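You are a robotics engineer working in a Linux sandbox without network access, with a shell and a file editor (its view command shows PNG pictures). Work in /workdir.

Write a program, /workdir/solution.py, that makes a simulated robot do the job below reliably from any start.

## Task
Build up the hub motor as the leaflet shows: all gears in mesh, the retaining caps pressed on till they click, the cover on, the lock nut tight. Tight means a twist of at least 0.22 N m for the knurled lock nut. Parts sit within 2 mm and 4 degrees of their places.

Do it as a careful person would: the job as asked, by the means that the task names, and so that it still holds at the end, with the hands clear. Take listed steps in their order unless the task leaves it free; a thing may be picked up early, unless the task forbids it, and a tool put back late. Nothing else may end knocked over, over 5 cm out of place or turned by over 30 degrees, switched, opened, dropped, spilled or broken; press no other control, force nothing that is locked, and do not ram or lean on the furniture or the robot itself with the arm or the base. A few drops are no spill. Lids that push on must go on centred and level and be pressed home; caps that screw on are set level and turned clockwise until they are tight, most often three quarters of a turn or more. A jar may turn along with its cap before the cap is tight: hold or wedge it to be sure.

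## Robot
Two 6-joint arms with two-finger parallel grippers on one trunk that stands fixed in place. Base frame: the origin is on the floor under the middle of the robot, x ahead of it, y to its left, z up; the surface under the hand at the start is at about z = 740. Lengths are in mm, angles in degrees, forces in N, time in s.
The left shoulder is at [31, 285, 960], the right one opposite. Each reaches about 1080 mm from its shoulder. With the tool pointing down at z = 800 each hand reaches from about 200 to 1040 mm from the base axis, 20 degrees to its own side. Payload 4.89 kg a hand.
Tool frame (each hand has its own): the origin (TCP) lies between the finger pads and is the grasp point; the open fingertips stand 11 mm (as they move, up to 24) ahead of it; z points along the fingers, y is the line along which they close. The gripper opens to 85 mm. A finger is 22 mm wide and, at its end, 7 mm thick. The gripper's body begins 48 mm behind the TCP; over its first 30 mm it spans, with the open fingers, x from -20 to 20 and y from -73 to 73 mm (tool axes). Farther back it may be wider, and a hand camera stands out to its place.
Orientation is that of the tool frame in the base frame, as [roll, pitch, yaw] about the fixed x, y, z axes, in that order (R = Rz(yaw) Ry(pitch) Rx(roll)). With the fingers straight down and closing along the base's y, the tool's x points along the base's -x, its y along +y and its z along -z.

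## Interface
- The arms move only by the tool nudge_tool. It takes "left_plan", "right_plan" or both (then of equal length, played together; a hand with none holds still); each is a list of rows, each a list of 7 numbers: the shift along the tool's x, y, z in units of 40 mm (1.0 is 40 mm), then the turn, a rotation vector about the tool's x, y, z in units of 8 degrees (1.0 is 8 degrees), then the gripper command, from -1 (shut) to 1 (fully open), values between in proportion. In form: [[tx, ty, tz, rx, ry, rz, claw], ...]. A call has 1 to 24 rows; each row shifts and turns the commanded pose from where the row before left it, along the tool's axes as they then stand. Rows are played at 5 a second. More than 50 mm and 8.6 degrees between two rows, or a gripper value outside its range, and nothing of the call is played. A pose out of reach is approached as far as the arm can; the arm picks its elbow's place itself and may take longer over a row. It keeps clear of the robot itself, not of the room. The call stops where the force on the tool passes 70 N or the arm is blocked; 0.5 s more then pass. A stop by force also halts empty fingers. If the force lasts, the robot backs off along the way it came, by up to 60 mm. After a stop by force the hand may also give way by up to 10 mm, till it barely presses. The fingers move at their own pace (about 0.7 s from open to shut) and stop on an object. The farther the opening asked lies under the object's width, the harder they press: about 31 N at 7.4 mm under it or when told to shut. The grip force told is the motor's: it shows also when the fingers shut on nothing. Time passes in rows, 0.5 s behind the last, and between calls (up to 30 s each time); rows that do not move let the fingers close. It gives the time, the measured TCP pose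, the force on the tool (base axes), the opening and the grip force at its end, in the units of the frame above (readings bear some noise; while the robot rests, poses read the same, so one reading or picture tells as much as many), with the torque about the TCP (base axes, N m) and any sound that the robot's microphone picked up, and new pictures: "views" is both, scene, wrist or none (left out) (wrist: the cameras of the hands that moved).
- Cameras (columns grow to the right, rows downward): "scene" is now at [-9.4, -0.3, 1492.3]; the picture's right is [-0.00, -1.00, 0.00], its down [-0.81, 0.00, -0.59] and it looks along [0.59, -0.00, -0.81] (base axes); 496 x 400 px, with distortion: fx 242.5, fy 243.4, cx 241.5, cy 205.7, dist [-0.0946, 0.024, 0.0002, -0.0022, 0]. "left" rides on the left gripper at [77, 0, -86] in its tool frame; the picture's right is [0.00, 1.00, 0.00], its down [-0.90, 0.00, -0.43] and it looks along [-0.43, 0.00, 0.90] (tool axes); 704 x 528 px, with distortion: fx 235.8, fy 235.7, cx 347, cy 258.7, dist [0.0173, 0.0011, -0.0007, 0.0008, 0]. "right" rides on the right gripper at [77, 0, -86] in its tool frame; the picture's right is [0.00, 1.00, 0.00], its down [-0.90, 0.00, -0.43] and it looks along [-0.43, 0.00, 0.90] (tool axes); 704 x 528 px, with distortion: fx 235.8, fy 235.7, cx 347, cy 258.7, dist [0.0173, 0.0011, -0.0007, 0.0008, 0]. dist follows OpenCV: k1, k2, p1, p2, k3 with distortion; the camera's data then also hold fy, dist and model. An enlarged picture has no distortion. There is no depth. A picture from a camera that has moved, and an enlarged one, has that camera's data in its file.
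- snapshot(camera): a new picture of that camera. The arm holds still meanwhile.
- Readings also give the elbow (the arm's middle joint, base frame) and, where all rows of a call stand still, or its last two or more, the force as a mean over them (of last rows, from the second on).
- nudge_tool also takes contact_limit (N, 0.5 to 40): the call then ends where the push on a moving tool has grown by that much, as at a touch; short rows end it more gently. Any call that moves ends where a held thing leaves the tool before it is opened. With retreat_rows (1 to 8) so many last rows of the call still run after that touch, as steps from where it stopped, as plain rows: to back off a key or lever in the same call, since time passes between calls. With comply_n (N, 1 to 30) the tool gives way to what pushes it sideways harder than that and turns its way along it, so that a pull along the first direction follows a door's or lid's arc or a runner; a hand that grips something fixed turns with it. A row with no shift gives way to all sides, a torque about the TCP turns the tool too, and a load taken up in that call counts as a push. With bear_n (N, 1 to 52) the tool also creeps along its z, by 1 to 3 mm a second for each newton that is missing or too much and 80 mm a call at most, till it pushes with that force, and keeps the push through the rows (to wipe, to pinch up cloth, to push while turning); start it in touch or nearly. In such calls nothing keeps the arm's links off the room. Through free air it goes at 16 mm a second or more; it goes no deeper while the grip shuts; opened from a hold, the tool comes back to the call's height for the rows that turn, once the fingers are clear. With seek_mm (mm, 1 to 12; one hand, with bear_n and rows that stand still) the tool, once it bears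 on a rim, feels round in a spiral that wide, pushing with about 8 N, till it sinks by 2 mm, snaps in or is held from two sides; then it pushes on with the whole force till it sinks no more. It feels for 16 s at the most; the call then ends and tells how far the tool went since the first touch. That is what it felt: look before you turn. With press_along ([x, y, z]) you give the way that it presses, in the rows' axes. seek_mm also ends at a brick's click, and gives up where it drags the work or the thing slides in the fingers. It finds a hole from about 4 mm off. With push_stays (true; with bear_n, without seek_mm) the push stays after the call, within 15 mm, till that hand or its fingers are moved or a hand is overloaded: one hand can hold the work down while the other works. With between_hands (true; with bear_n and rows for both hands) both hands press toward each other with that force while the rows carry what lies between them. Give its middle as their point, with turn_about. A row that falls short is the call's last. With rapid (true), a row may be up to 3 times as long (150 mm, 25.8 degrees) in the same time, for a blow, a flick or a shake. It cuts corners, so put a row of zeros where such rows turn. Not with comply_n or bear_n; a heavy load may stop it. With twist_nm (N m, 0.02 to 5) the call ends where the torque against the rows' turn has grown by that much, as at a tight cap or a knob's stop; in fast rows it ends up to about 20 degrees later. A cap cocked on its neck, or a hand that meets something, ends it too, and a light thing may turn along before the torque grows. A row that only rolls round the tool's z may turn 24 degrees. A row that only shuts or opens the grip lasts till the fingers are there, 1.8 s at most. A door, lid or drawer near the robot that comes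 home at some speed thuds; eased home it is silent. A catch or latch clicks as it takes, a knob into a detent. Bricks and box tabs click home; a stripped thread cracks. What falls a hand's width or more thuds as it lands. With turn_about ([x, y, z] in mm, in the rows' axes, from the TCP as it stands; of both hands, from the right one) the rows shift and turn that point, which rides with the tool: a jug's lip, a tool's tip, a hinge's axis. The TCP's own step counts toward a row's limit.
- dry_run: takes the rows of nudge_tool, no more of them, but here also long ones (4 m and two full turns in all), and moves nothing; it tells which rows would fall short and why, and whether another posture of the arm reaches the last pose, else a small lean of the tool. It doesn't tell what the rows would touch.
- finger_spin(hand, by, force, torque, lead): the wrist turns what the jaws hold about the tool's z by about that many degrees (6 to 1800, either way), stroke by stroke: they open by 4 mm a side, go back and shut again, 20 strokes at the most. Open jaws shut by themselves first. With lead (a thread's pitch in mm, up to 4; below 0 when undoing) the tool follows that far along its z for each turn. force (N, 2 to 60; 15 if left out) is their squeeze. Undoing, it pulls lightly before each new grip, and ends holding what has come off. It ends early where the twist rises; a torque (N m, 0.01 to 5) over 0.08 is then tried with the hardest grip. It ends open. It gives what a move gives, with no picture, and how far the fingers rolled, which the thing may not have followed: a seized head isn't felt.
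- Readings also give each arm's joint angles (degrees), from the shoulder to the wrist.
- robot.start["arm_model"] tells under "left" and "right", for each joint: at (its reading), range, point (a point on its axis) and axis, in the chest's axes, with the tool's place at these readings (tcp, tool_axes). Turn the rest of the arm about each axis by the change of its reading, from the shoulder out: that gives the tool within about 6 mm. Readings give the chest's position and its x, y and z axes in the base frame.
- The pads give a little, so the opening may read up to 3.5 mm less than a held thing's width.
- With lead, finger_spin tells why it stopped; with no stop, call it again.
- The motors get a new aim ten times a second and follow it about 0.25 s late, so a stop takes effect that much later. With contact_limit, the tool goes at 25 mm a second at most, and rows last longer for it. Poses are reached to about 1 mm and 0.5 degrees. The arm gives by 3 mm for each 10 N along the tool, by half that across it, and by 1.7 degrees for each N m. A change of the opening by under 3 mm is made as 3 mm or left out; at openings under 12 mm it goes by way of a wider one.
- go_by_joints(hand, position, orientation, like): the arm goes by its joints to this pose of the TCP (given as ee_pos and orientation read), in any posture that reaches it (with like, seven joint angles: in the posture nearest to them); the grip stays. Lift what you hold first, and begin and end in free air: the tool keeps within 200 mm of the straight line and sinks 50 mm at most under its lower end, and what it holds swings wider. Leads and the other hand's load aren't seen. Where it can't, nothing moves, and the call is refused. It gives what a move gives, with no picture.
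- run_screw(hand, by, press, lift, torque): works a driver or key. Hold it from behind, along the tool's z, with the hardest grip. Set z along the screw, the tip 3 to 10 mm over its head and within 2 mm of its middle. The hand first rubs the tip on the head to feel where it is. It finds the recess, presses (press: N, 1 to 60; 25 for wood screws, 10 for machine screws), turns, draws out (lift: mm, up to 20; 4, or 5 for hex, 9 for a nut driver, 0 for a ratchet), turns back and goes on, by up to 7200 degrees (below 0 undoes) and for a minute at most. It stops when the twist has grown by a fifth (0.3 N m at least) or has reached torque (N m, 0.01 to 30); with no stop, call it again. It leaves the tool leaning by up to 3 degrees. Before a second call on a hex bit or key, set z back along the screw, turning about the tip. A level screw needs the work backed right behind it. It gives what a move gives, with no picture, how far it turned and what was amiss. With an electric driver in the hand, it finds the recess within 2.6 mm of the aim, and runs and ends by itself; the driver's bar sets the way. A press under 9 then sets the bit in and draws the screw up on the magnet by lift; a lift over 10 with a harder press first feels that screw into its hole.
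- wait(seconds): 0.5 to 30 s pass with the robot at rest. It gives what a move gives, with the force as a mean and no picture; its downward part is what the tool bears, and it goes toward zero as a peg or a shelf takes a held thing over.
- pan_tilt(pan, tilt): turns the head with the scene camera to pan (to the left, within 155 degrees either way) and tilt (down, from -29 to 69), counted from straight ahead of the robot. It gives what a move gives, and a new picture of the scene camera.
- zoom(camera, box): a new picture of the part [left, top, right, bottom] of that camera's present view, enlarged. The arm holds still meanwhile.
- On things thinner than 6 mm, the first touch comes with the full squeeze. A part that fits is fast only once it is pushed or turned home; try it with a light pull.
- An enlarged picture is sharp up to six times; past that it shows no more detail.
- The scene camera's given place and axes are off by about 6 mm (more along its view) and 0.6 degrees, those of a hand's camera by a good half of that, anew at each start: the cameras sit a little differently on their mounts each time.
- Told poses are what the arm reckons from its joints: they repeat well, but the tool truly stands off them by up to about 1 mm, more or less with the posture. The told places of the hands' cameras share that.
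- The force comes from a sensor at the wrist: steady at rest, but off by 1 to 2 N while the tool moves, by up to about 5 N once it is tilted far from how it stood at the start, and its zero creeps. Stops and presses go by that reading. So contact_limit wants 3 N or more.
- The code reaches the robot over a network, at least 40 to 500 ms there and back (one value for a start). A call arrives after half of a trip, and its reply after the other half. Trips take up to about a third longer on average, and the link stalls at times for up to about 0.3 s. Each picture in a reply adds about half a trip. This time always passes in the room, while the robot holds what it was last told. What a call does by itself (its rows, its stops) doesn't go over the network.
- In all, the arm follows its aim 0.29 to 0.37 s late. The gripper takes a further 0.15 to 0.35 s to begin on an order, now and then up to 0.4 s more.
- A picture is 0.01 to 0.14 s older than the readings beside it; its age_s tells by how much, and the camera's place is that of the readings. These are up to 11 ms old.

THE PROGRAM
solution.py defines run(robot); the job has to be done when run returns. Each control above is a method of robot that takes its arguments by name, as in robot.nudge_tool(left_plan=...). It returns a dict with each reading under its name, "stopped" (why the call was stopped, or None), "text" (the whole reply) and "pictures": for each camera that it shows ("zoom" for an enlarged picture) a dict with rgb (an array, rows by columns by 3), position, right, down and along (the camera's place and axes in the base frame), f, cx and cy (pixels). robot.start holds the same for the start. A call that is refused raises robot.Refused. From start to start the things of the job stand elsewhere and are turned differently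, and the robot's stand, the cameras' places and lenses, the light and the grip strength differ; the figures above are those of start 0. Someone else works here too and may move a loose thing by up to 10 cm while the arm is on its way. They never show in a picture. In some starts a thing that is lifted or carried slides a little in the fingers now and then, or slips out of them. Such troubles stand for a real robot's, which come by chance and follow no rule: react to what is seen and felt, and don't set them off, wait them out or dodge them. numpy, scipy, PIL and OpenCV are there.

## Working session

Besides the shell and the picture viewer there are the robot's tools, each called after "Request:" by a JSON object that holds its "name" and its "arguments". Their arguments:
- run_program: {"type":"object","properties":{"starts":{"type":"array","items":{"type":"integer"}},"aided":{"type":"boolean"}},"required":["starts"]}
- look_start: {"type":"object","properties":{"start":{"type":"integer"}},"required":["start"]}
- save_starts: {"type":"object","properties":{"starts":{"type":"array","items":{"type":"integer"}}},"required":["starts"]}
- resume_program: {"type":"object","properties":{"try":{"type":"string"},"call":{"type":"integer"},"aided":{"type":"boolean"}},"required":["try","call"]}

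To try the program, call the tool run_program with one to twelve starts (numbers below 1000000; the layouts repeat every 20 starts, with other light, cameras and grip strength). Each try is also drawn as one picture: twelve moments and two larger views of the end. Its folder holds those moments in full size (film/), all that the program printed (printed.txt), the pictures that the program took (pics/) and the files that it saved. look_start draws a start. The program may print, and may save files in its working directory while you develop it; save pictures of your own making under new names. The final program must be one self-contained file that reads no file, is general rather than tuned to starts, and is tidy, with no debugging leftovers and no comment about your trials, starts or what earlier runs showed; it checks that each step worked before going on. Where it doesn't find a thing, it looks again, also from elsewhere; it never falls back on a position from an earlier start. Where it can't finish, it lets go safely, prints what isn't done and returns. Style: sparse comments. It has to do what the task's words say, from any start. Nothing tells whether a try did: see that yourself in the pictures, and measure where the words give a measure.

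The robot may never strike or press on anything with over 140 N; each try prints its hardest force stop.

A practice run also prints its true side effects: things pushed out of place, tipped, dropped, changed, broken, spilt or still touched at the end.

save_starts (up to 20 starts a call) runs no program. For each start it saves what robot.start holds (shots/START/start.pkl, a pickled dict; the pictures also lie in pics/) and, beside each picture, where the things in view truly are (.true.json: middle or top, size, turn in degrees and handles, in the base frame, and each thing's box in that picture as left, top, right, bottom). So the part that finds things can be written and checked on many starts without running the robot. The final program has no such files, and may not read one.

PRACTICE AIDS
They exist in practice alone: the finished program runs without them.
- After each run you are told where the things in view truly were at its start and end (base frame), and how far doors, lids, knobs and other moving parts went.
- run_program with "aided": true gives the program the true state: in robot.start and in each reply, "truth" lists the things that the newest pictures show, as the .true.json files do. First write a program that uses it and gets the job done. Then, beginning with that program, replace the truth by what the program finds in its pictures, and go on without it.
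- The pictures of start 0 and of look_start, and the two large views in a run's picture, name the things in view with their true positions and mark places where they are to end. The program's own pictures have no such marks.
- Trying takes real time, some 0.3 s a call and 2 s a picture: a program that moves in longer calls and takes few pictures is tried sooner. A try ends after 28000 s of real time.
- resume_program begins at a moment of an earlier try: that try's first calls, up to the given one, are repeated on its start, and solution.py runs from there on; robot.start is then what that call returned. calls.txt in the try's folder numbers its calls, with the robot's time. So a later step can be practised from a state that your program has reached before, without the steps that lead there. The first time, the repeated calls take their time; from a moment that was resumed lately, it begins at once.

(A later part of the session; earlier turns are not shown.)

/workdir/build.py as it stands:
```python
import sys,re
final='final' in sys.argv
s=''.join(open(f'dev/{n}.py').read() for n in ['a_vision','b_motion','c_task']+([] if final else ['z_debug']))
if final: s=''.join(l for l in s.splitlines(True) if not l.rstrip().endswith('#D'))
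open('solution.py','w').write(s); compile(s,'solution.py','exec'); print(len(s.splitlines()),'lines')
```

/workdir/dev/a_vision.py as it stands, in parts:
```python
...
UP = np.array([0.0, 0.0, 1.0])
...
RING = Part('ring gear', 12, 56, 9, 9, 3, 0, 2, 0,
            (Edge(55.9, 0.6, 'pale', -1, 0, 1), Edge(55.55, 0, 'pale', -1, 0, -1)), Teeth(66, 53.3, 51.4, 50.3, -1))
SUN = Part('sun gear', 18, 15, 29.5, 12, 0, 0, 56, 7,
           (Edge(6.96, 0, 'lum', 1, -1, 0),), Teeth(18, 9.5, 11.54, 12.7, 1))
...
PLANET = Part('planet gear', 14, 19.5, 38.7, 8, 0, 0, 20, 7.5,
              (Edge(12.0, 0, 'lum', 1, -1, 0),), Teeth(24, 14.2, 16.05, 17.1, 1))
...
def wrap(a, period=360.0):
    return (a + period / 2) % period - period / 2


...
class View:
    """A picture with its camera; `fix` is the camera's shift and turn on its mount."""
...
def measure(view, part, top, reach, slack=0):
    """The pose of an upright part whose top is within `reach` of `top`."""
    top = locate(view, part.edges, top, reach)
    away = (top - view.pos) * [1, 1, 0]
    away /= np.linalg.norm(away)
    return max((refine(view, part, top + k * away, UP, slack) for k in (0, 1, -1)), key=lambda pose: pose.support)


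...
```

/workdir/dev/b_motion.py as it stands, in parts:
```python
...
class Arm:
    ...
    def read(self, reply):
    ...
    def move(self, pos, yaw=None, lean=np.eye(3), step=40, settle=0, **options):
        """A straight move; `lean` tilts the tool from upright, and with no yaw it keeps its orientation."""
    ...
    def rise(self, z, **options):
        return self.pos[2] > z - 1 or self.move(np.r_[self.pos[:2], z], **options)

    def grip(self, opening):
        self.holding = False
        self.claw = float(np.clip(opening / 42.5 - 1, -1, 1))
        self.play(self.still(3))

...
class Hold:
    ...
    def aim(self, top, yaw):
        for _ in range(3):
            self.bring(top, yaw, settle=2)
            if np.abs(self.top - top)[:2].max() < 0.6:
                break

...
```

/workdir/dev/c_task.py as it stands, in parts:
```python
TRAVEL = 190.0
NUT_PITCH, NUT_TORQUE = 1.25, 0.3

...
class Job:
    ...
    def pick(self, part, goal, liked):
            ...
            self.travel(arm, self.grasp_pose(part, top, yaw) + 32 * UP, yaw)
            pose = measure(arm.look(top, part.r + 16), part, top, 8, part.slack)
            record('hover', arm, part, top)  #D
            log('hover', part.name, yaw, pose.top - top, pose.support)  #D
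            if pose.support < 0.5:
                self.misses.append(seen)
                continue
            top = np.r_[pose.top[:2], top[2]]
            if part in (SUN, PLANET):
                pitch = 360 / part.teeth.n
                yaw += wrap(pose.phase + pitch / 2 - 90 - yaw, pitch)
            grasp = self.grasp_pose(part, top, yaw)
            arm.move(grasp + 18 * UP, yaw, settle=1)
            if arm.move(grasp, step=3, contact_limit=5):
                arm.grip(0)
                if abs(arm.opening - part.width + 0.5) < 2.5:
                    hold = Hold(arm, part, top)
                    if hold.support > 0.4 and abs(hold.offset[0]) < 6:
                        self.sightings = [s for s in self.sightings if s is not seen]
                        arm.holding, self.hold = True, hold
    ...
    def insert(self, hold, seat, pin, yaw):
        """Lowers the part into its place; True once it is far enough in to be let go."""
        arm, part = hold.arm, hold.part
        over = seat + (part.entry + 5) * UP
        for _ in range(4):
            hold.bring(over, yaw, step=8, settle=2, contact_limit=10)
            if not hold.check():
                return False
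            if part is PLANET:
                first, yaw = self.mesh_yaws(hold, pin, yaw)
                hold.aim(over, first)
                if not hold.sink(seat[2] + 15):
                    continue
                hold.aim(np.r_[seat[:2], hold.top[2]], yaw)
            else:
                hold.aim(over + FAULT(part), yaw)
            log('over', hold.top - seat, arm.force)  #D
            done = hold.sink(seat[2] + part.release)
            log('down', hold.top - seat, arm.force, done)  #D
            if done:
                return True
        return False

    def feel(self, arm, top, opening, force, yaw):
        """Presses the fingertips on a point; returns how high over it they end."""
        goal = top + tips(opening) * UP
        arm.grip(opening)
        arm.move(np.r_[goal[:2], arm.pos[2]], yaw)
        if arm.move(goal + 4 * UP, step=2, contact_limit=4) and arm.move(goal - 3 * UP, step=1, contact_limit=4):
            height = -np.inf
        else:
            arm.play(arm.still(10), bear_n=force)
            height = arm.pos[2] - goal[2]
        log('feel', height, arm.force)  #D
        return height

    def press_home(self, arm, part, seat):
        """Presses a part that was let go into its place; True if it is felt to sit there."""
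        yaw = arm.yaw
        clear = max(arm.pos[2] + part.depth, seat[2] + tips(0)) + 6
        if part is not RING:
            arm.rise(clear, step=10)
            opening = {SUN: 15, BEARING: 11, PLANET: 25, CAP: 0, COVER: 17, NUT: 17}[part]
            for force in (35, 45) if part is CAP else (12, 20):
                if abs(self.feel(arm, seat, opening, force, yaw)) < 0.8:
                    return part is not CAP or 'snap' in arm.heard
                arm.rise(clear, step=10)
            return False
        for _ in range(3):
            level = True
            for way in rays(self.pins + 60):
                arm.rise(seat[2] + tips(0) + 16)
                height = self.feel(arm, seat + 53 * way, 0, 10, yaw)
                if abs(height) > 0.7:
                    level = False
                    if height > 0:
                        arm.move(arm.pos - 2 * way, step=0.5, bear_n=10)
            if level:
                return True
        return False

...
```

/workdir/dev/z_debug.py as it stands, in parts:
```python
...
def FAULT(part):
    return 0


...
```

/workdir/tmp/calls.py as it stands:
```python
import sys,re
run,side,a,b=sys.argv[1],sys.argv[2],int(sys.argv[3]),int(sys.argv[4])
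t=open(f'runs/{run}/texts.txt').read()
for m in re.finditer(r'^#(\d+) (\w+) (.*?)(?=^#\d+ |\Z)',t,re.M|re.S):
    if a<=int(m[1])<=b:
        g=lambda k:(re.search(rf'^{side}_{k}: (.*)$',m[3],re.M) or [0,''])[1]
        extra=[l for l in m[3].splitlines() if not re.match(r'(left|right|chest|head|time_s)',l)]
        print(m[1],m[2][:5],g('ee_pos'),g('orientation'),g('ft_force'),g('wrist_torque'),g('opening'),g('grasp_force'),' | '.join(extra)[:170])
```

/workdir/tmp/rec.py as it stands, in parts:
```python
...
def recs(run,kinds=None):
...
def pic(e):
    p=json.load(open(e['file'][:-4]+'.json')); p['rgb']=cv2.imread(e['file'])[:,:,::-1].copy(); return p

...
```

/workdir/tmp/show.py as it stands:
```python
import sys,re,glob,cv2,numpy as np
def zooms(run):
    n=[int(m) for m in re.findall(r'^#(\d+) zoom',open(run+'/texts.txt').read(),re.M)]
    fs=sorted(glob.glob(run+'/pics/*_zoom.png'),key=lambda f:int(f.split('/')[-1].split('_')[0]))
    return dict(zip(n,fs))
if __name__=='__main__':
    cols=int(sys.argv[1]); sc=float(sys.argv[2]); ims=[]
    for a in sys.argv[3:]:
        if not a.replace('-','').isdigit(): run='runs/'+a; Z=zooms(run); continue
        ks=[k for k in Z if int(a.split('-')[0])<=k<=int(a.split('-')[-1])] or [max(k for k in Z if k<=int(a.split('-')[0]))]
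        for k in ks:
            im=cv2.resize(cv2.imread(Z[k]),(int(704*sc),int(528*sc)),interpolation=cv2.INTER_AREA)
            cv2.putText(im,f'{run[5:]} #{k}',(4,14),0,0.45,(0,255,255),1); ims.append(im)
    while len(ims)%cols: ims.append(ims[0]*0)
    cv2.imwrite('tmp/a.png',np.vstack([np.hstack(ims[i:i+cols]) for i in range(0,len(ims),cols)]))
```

```bash
cd /workdir; for d in runs/01[0-5]_*; do r=$(basename $d); n=$(grep -A30 'grasp ring' $d/log.txt 2>/dev/null| grep -m1 ' down ' | sed 's/#\([0-9]*\).*/\1/'); side=$(grep -m1 '"kind": "grasp"' $d/records.txt 2>/dev/null | python3 -c "import sys,json; print(json.loads(sys.stdin.read())['side'])" 2>/dev/null); [ -n "$n" ] && echo "$r $side" && python3 tmp/calls.py $r $side $n $((n+3)) | cut -c1-120; done 2>&1 | awk '/^01/{print; next} {print "   ",$1,$3,$4,$5,$9,$10,$11,$15,$16}' | paste - - - - - | cut -c1-260
```

```text
010_start22 left	    74 [581.4, -44.9, 829.4] [-3.2, 0.8, 3.0] 8.8 39.7	    75 [581.4, -44.9, 829.4] [0.1, 0.1, 0.3] 14.0 0.1	    76 [581.0, -44.8, 852.7] [-0.1, 0.2, 0.3] 14.0 0.1	    77 [581.1, -44.9, 852.9] [0.2, 0.2, -0.1] 0.0 31.1
010_start23 left	    75 [580.8, -145.4, 829.3] [-0.8, 0.2, 3.5] 8.7 29.7	    76 [580.8, -145.4, 829.3] [0.0, -0.4, 0.4] 14.1 0.1	    77 [580.1, -145.3, 851.3] [-0.2, 0.0, -0.1] 14.1 0.1	    78 [580.4, -145.2, 851.4] [-0.1, -0.2, -0.1] 0.0 23.1
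010_start26 left	    76 [581.1, 55.1, 829.1] [-0.8, 0.1, 1.1] 8.3 42.8	    77 [581.4, 54.8, 829.1] [0.8, -0.9, 2.4] 14.1 1.0	    78 [581.1, 55.0, 853.0] [0.0, 0.1, -0.3] 14.1 0.0	    79 [581.1, 55.0, 853.2] [0.0, 0.1, -0.8] 0.0 34.3
010_start9 left	    75 [582.2, 5.3, 834.1] [0.1, -0.2, -0.4] 8.8 35.0	    76 [582.2, 5.3, 834.1] [-0.2, 0.1, -0.1] 14.0 0.1	    77 [582.1, 5.4, 853.7] [0.3, -0.4, -1.2] 14.0 0.1	    78 [582.2, 5.4, 853.9] [0.2, -0.4, -1.2] 0.0 27.1
012_start23 left	    76 [581.4, -144.9, 829.4] [2.3, -1.0, 3.5] 8.7 30.1	    77 [581.3, -144.8, 829.4] [0.2, -0.5, 0.8] 14.1 0.1	    78 [581.3, -144.4, 851.1] [0.0, -0.1, -0.2] 14.1 0.0	    79 [581.5, -144.4, 851.3] [0.1, -0.1, -0.2] 0.0 23.2
012_start29 left	    75 [582.3, 4.8, 829.7] [-1.0, 0.4, 3.0] 8.8 27.7	    76 [582.3, 4.8, 829.7] [-0.3, -0.2, 0.8] 14.0 0.1	    77 [582.0, 5.0, 851.4] [0.3, 0.1, 1.1] 14.0 0.0	    78 [582.1, 5.0, 851.5] [0.2, 0.1, 1.0] 0.0 21.7
012_start30 left	    76 [582.2, 6.1, 828.7] [-0.5, 0.0, 2.5] 8.9 43.9	    77 [582.2, 6.1, 828.7] [-0.2, -0.4, 3.5] 14.1 0.1	    78 [581.7, 6.5, 851.8] [-0.8, -1.2, 0.5] 14.1 0.0	    79 [581.7, 6.6, 852.9] [-0.6, -1.6, 0.2] 0.0 34.1
012_start31 left	    75 [632.4, -95.4, 829.9] [-0.5, 0.2, 2.1] 8.8 22.6	    76 [632.2, -95.2, 829.7] [-0.2, 0.7, 2.2] 14.1 0.1	    77 [631.6, -95.0, 853.4] [0.0, 0.2, -0.1] 14.5 0.0	    78 [631.7, -95.0, 853.4] [-0.3, 0.2, -0.5] 0.0 16.8
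012_start32 left	    75 [631.8, 5.6, 829.7] [-0.7, 0.5, -0.1] 8.8 35.7	    76 [631.9, 5.7, 828.9] [0.0, -0.3, 0.1] 14.0 0.5	    77 [631.8, 6.0, 853.6] [-0.1, 0.8, -0.5] 14.0 0.1	    78 [631.9, 6.0, 853.6] [-0.2, 0.3, -0.5] 0.0 28.1
012_start33 left	    75 [682.0, -94.7, 829.6] [-1.4, 0.5, 3.6] 8.7 26.8	    76 [682.0, -94.7, 829.6] [0.1, -0.3, 1.1] 14.0 0.1	    77 [681.6, -94.6, 851.1] [-0.6, -0.1, 0.0] 14.0 0.0	    78 [681.7, -94.6, 851.2] [-0.2, -0.1, -0.2] 0.0 20.6
012_start34 left	    101 [583.0, -45.1, 829.3] [-1.0, 0.3, 3.4] 8.8 39.3	    102 [583.0, -45.1, 829.2] [-0.3, -0.2, 0.7] 13.9 0.1	    103 [582.8, -44.9, 852.5] [0.1, -0.3, 0.4] 13.9 0.0	    104 [582.8, -44.9, 852.6] [0.1, -0.3, 0.1] 0.0 31.6
012_start35 left	    75 [681.5, 5.7, 829.1] [-1.0, 0.1, 2.5] 8.8 23.0	    76 [681.5, 5.7, 829.1] [-0.7, 0.5, 0.2] 14.4 0.0	    77 [681.2, 5.9, 852.3] [-1.1, -0.4, -0.5] 14.4 0.0	    78 [681.2, 5.9, 852.2] [-1.3, -0.4, -0.7] 0.0 16.7
015_start41 left	    76 [681.3, -93.8, 829.4] [-0.6, 0.3, 0.4] 8.4 22.6	    77 [681.5, -94.3, 828.5] [0.5, -2.0, 0.1] 13.6 0.0	    78 [681.1, -93.0, 853.5] [-0.7, 0.1, -1.7] 13.6 0.0	    79 [681.0, -93.2, 853.2] [-0.8, -0.6, -0.5] 9.2 23.3
015_start42 left	    74 [581.1, -44.4, 829.1] [-0.1, -0.2, 2.2] 8.4 30.0	    75 [581.2, -44.7, 829.0] [-0.7, -0.3, 3.5] 14.0 0.1	    76 [580.2, -44.0, 852.8] [-0.4, -0.9, -0.6] 14.0 0.1	    77 [580.5, -44.1, 853.5] [0.2, -0.7, -0.3] 0.0 23.0
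015_start44 left	    76 [630.4, -95.0, 829.1] [-0.8, 0.0, 3.6] 8.5 39.0	    77 [630.4, -95.0, 829.2] [-0.1, -0.2, 1.2] 14.0 0.1	    78 [630.5, -95.0, 851.2] [-0.1, -0.1, 0.9] 14.0 0.0	    79 [630.5, -95.0, 851.3] [-0.3, -0.4, 0.7] 0.0 31.2
015_start45 left	    73 [682.0, -96.5, 833.6] [-3.3, 1.3, 3.1] 8.8 36.8	    74 [682.1, -96.6, 833.4] [-1.1, -0.6, -0.3] 14.0 0.0	    75 [682.0, -96.7, 852.6] [-0.4, -0.3, -0.9] 14.0 0.0	    76 [682.0, -96.7, 852.7] [-0.6, -0.1, -1.0] 0.0 28.1
015_start46 left	    89 [582.5, 55.5, 829.7] [-1.7, -0.6, 3.5] 8.8 32.8	    90 [582.5, 55.5, 829.7] [-0.3, -0.4, 0.8] 14.0 0.0	    91 [583.0, 55.6, 851.8] [-0.4, -0.6, 0.2] 14.0 0.1	    92 [582.9, 55.6, 851.9] [-0.9, -1.1, 0.1] 0.0 25.6
015_start47 left	    74 [631.8, -94.9, 829.4] [-0.3, 0.4, 2.3] 8.3 28.5	    75 [632.2, -95.3, 829.4] [1.6, -1.8, -0.7] 13.6 0.0	    76 [631.7, -94.8, 852.0] [0.1, 0.2, -1.0] 13.6 0.1	    77 [631.9, -94.9, 851.7] [0.0, 0.4, 0.3] 8.8 29.1
015_start48 left	    75 [580.9, 4.4, 829.1] [-0.4, 0.8, -0.1] 8.4 37.1	    76 [582.2, 2.2, 828.5] [3.6, -4.9, -1.6] 14.3 3.5	    77 [580.8, 4.4, 853.0] [0.0, 1.0, -1.8] 13.5 0.0	    78 [580.7, 4.1, 852.8] [-0.4, 0.6, -0.9] 8.9 36.4
015_start49 left	    75 [581.9, 6.0, 829.7] [-0.4, -0.5, 1.7] 8.9 28.6	    76 [582.0, 5.8, 829.2] [0.6, -1.1, 1.7] 14.4 0.6	    77 [581.7, 6.1, 854.0] [-0.3, 0.2, -0.5] 14.1 0.0	    78 [581.8, 6.0, 854.1] [-0.1, -0.1, -0.7] 0.0 22.6
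015_start50 left	    75 [582.9, 3.9, 832.3] [-0.3, 1.6, 0.6] 8.8 25.9	    76 [583.1, 3.9, 831.5] [0.0, 0.1, 0.2] 14.5 0.0	    77 [582.8, 3.9, 853.8] [0.2, 0.3, -0.5] 14.5 0.1	    78 [582.8, 3.9, 853.6] [0.0, 0.2, -0.3] 0.0 19.2
015_start51 left	    74 [631.6, -94.5, 830.0] [-0.3, -0.2, -0.2] 8.8 38.6	    75 [631.6, -94.5, 830.0] [-0.4, -0.1, 0.4] 14.0 0.0	    76 [631.3, -94.3, 853.4] [-0.1, -0.2, 0.3] 14.0 0.0	    77 [631.4, -94.3, 853.5] [0.0, -0.3, 0.1] 0.0 30.3
```

View /workdir/runs/015_start48/film.png

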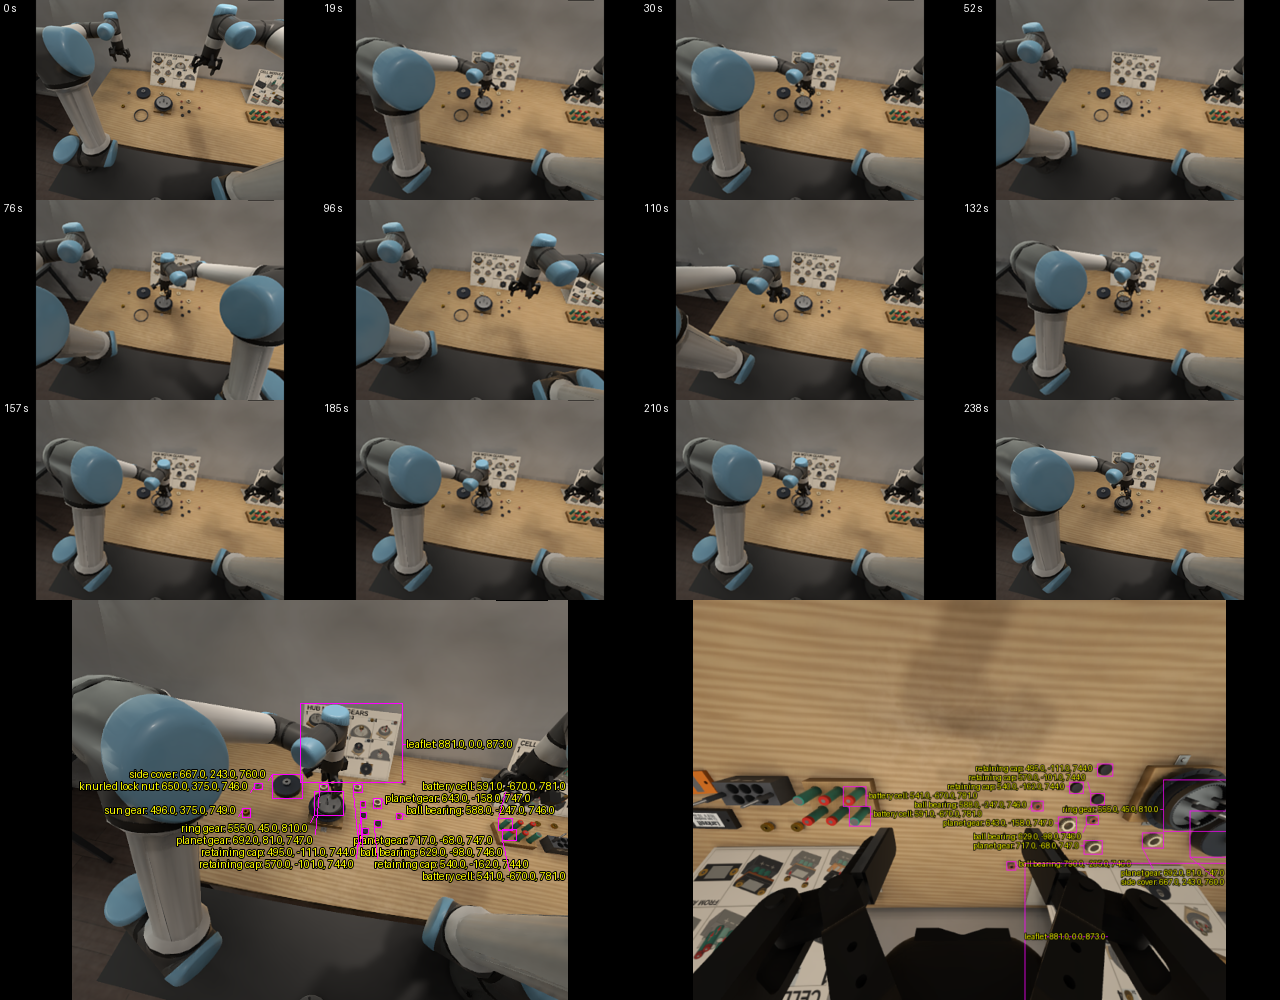

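```bash
cd /workdir; cat tmp/rec.py; cat > tmp/ringph.py <<'E'
import sys,glob,os
sys.path.insert(0,'tmp')
from rec import *
for d in sorted(glob.glob('runs/01[0-5]_*')):
    run=os.path.basename(d)
    if not os.path.exists(d+'/records.txt'): continue
    out=[]
    for e in recs(run,('hover','grasp')):
        if e['part']!='ring gear': continue
        v=pic(e)
        p=measure(v,RING,np.array(e['top']),8,3)
        rot=np.array(e['rot']); yaw=np.degrees(np.arctan2(-rot[0,1],rot[1,1]))
        b=np.degrees(np.arctan2(*(np.array(e['pos'])-p.top)[1::-1]))
        out.append(f"{e['kind']} {wrap(p.phase-b,360/66):5.2f} off {wrap(b-yaw+90):5.2f} op {e['opening']}")
    print(run,' | '.join(out))
E
python3 tmp/ringph.py
```

```text
import sys; sys.path[:0]=['dev','tmp']
import json,numpy as np,cv2,glob
from show import zooms
np.set_printoptions(suppress=True,linewidth=200,precision=2)
def recs(run,kinds=None):
    Z=zooms(run); out=[]
    for l in open(run+'/records.txt'):
        e=json.loads(l)
        if kinds and e['kind'] not in kinds: continue
        for k in('top','pos','rot','fix','hub'): e[k]=np.array(e[k])
        e['file']=Z[e['call']]; e['run']=run; e['true']=None
        c=[t for t in e['truth'] or [] if e['part'] in t['name']]
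        if c: e['true']=min(c,key=lambda t:np.linalg.norm(t['centre']-e['top']))
        out.append(e)
    return out
def pic(e):
    p=json.load(open(e['file'][:-4]+'.json')); p['rgb']=cv2.imread(e['file'])[:,:,::-1].copy(); return p

def tool(e,v):
    """tool pose from the picture's camera"""
    import re
    r=e['run']; p=json.load(open(f"{r}/pics/000_{e['side']}.json"))
    A=np.array([[0,1,0],[-.9026,0,-.4306],[-.4306,0,.9026]]).T
    rot=v.told_axes@A.T
    return v.told_pos-rot@[77,0,-86.],rotTraceback (most recent call last):
  File "/workdir/tmp/ringph.py", line 8, in <module>
    for e in recs(run,('hover','grasp')):
             ~~~~^^^^^^^^^^^^^^^^^^^^^^^
  File "/workdir/tmp/rec.py", line 6, in recs
    Z=zooms(run); out=[]
  File "/workdir/tmp/show.py", line 3, in zooms
    n=[int(m) for m in re.findall(r'^#(\d+) zoom',open(run+'/texts.txt').read(),re.M)]
                                                  ~~~~^^^^^^^^^^^^^^^^^^
FileNotFoundError: [Errno 2] No such file or directory: '010_start22/texts.txt'
```

```bash
cd /workdir; cat > tmp/ringph.py <<'E'
import sys,glob,os
sys.path.insert(0,'tmp')
from rec import *
from a_vision import *
for d in sorted(glob.glob('runs/01[0-9]_*')):
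    run=d
    if not os.path.exists(d+'/records.txt'): continue
    out=[]
    for e in recs(run,('hover','grasp')):
        if e['part']!='ring gear': continue
        v=View(pic(e),e['fix'])
        p=measure(v,RING,np.array(e['top']),8,3)
        rot=np.array(e['rot']); yaw=np.degrees(np.arctan2(-rot[0,1],rot[1,1]))
        b=np.degrees(np.arctan2(*(np.array(e['pos'])-p.top)[1::-1]))
        out.append(f"{e['kind']} {wrap(p.phase-b,360/66):5.2f} off {wrap(b-yaw+90):5.2f} op {e['opening']}")
    print(run,' | '.join(out))
E
python3 tmp/ringph.py
```

```text
runs/010_start22 hover  1.14 off  0.13 op 22.4 | grasp  0.68 off -0.28 op 8.8
runs/010_start23 hover  2.18 off -2.64 op 22.4 | grasp  0.54 off -1.20 op 8.7
runs/010_start26 hover  2.47 off -0.97 op 22.7 | grasp  1.08 off -0.97 op 8.3
runs/010_start9 hover -0.47 off  0.20 op 23.6 | grasp -2.23 off  1.92 op 8.8
runs/012_start23 hover  1.09 off -1.36 op 22.8 | grasp -0.27 off -0.22 op 8.7
runs/012_start29 hover  0.00 off  0.35 op 22.8 | grasp -0.25 off -0.01 op 8.8
runs/012_start30 hover -0.91 off -0.47 op 23.3 | grasp -1.32 off  0.90 op 8.9
runs/012_start31 hover  1.67 off -2.09 op 22.9 | grasp -0.20 off -0.34 op 8.8
runs/012_start32 hover  1.16 off -2.17 op 23.6 | grasp -1.21 off  0.57 op 8.8
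runs/012_start33 hover  1.08 off -0.39 op 22.7 | grasp  1.05 off -1.24 op 8.4
runs/012_start34 hover -0.94 off  0.36 op 22.8 | grasp -1.00 off  0.35 op 8.8 | hover  0.02 off  0.06 op 23.1 | grasp -0.31 off -0.22 op 8.8
runs/012_start35 hover -0.51 off  0.26 op 22.8 | grasp -1.27 off  0.84 op 8.8
runs/015_start40 hover  0.83 off -0.98 op 23.5 | grasp  0.27 off -0.34 op 8.4
runs/015_start41 hover  2.47 off -0.77 op 23.2 | grasp  1.45 off  0.40 op 8.4
runs/015_start42 hover  1.49 off -0.71 op 23.2 | grasp  1.41 off -1.13 op 8.8
runs/015_start43 hover -0.04 off -0.09 op 22.7 | grasp -1.28 off  0.87 op 8.3
runs/015_start44 hover  1.42 off  0.42 op 23.1 | grasp  1.45 off -1.31 op 8.5
runs/015_start45 hover  2.21 off  0.22 op 22.8 | grasp  2.17 off -2.08 op 8.8
runs/015_start46 hover -0.26 off -0.43 op 23.2 | hover -0.12 off  1.25 op 22.4 | grasp  0.50 off -0.42 op 8.8
runs/015_start47 hover -2.32 off -0.13 op 22.8 | grasp -2.39 off  0.43 op 8.3
runs/015_start48 hover  2.10 off  0.58 op 22.7 | grasp  1.94 off -0.46 op 8.4
runs/015_start49 hover  0.10 off -0.03 op 22.9 | grasp -0.70 off  0.59 op 8.9
runs/015_start50 hover -0.74 off -0.57 op 22.8 | grasp -0.94 off  0.46 op 8.8
runs/015_start51 hover  0.05 off -0.26 op 23.2 | grasp -0.18 off -0.17 op 8.8
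```

```bash
cd /workdir; cp dev/c_task.py tmp/c_task_ctx3.py; python3 - <<'E'
import re
p='dev/c_task.py'; s=open(p).read()
def rep(a,b):
    global s
    assert s.count(a)==1,(s.count(a),a)
    s=s.replace(a,b)
rep("""            if part in (SUN, PLANET):
                pitch = 360 / part.teeth.n
                yaw += wrap(pose.phase + pitch / 2 - 90 - yaw, pitch)
""","""            if part.teeth:  # so that the pads lie on teeth and do not wedge between them
                pitch = 360 / part.teeth.n
                yaw += wrap(pose.phase + (part is not RING) * pitch / 2 - 90 - yaw, pitch)
""")
rep("hold.aim(over + FAULT(part), yaw)","hold.aim(over, yaw)")
rep("""        arm.move(np.r_[goal[:2], arm.pos[2]], yaw)
        if arm.move(goal + 4 * UP""","""        if not arm.move(np.r_[goal[:2], arm.pos[2]], yaw, step=5, contact_limit=10):
            return np.inf
        if arm.move(goal + 4 * UP""")
rep("""    def press_home(self, arm, part, seat):
        \"\"\"Presses a part that was let go into its place; True if it is felt to sit there.\"\"\"
        yaw = arm.yaw
""","""    def leave_ring(self, arm):
        \"\"\"Draws the fingers off the ring gear, whose teeth may cling to them; True once they are empty.\"\"\"
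        low, yaw = arm.pos, arm.yaw
        for opening, turn in ((14, 0), (22, 3), (28, -6)):
            arm.grip(opening)
            for swing in (turn, -turn, 0)[:3 * bool(turn)]:
                arm.move(low, yaw + swing, settle=1)
            arm.rise(low[2] + 20, step=5)
            arm.grip(0)
            if arm.opening < 3:
                return True
            arm.move(low, yaw, step=2, contact_limit=7)
        arm.grip(28)
        return False

    def press_home(self, arm, part, seat):
        \"\"\"Presses a part that was let go into its place; True if it is felt to sit there.\"\"\"
        yaw = arm.yaw
""")
rep("""        for _ in range(3):
            level = True
""","""        for _ in range(3 * self.leave_ring(arm)):
            level = True
""")
rep("""                    if height > 0:
                        arm.move""","""                    if 0 < height < 4:
                        arm.move""")
rep("NUT_PITCH, NUT_TORQUE = 1.25, 0.3","NUT_PITCH, NUT_TORQUE = 1.25, 0.29")
open(p,'w').write(s)
E
python3 build.py
```

```text
984 lines
```

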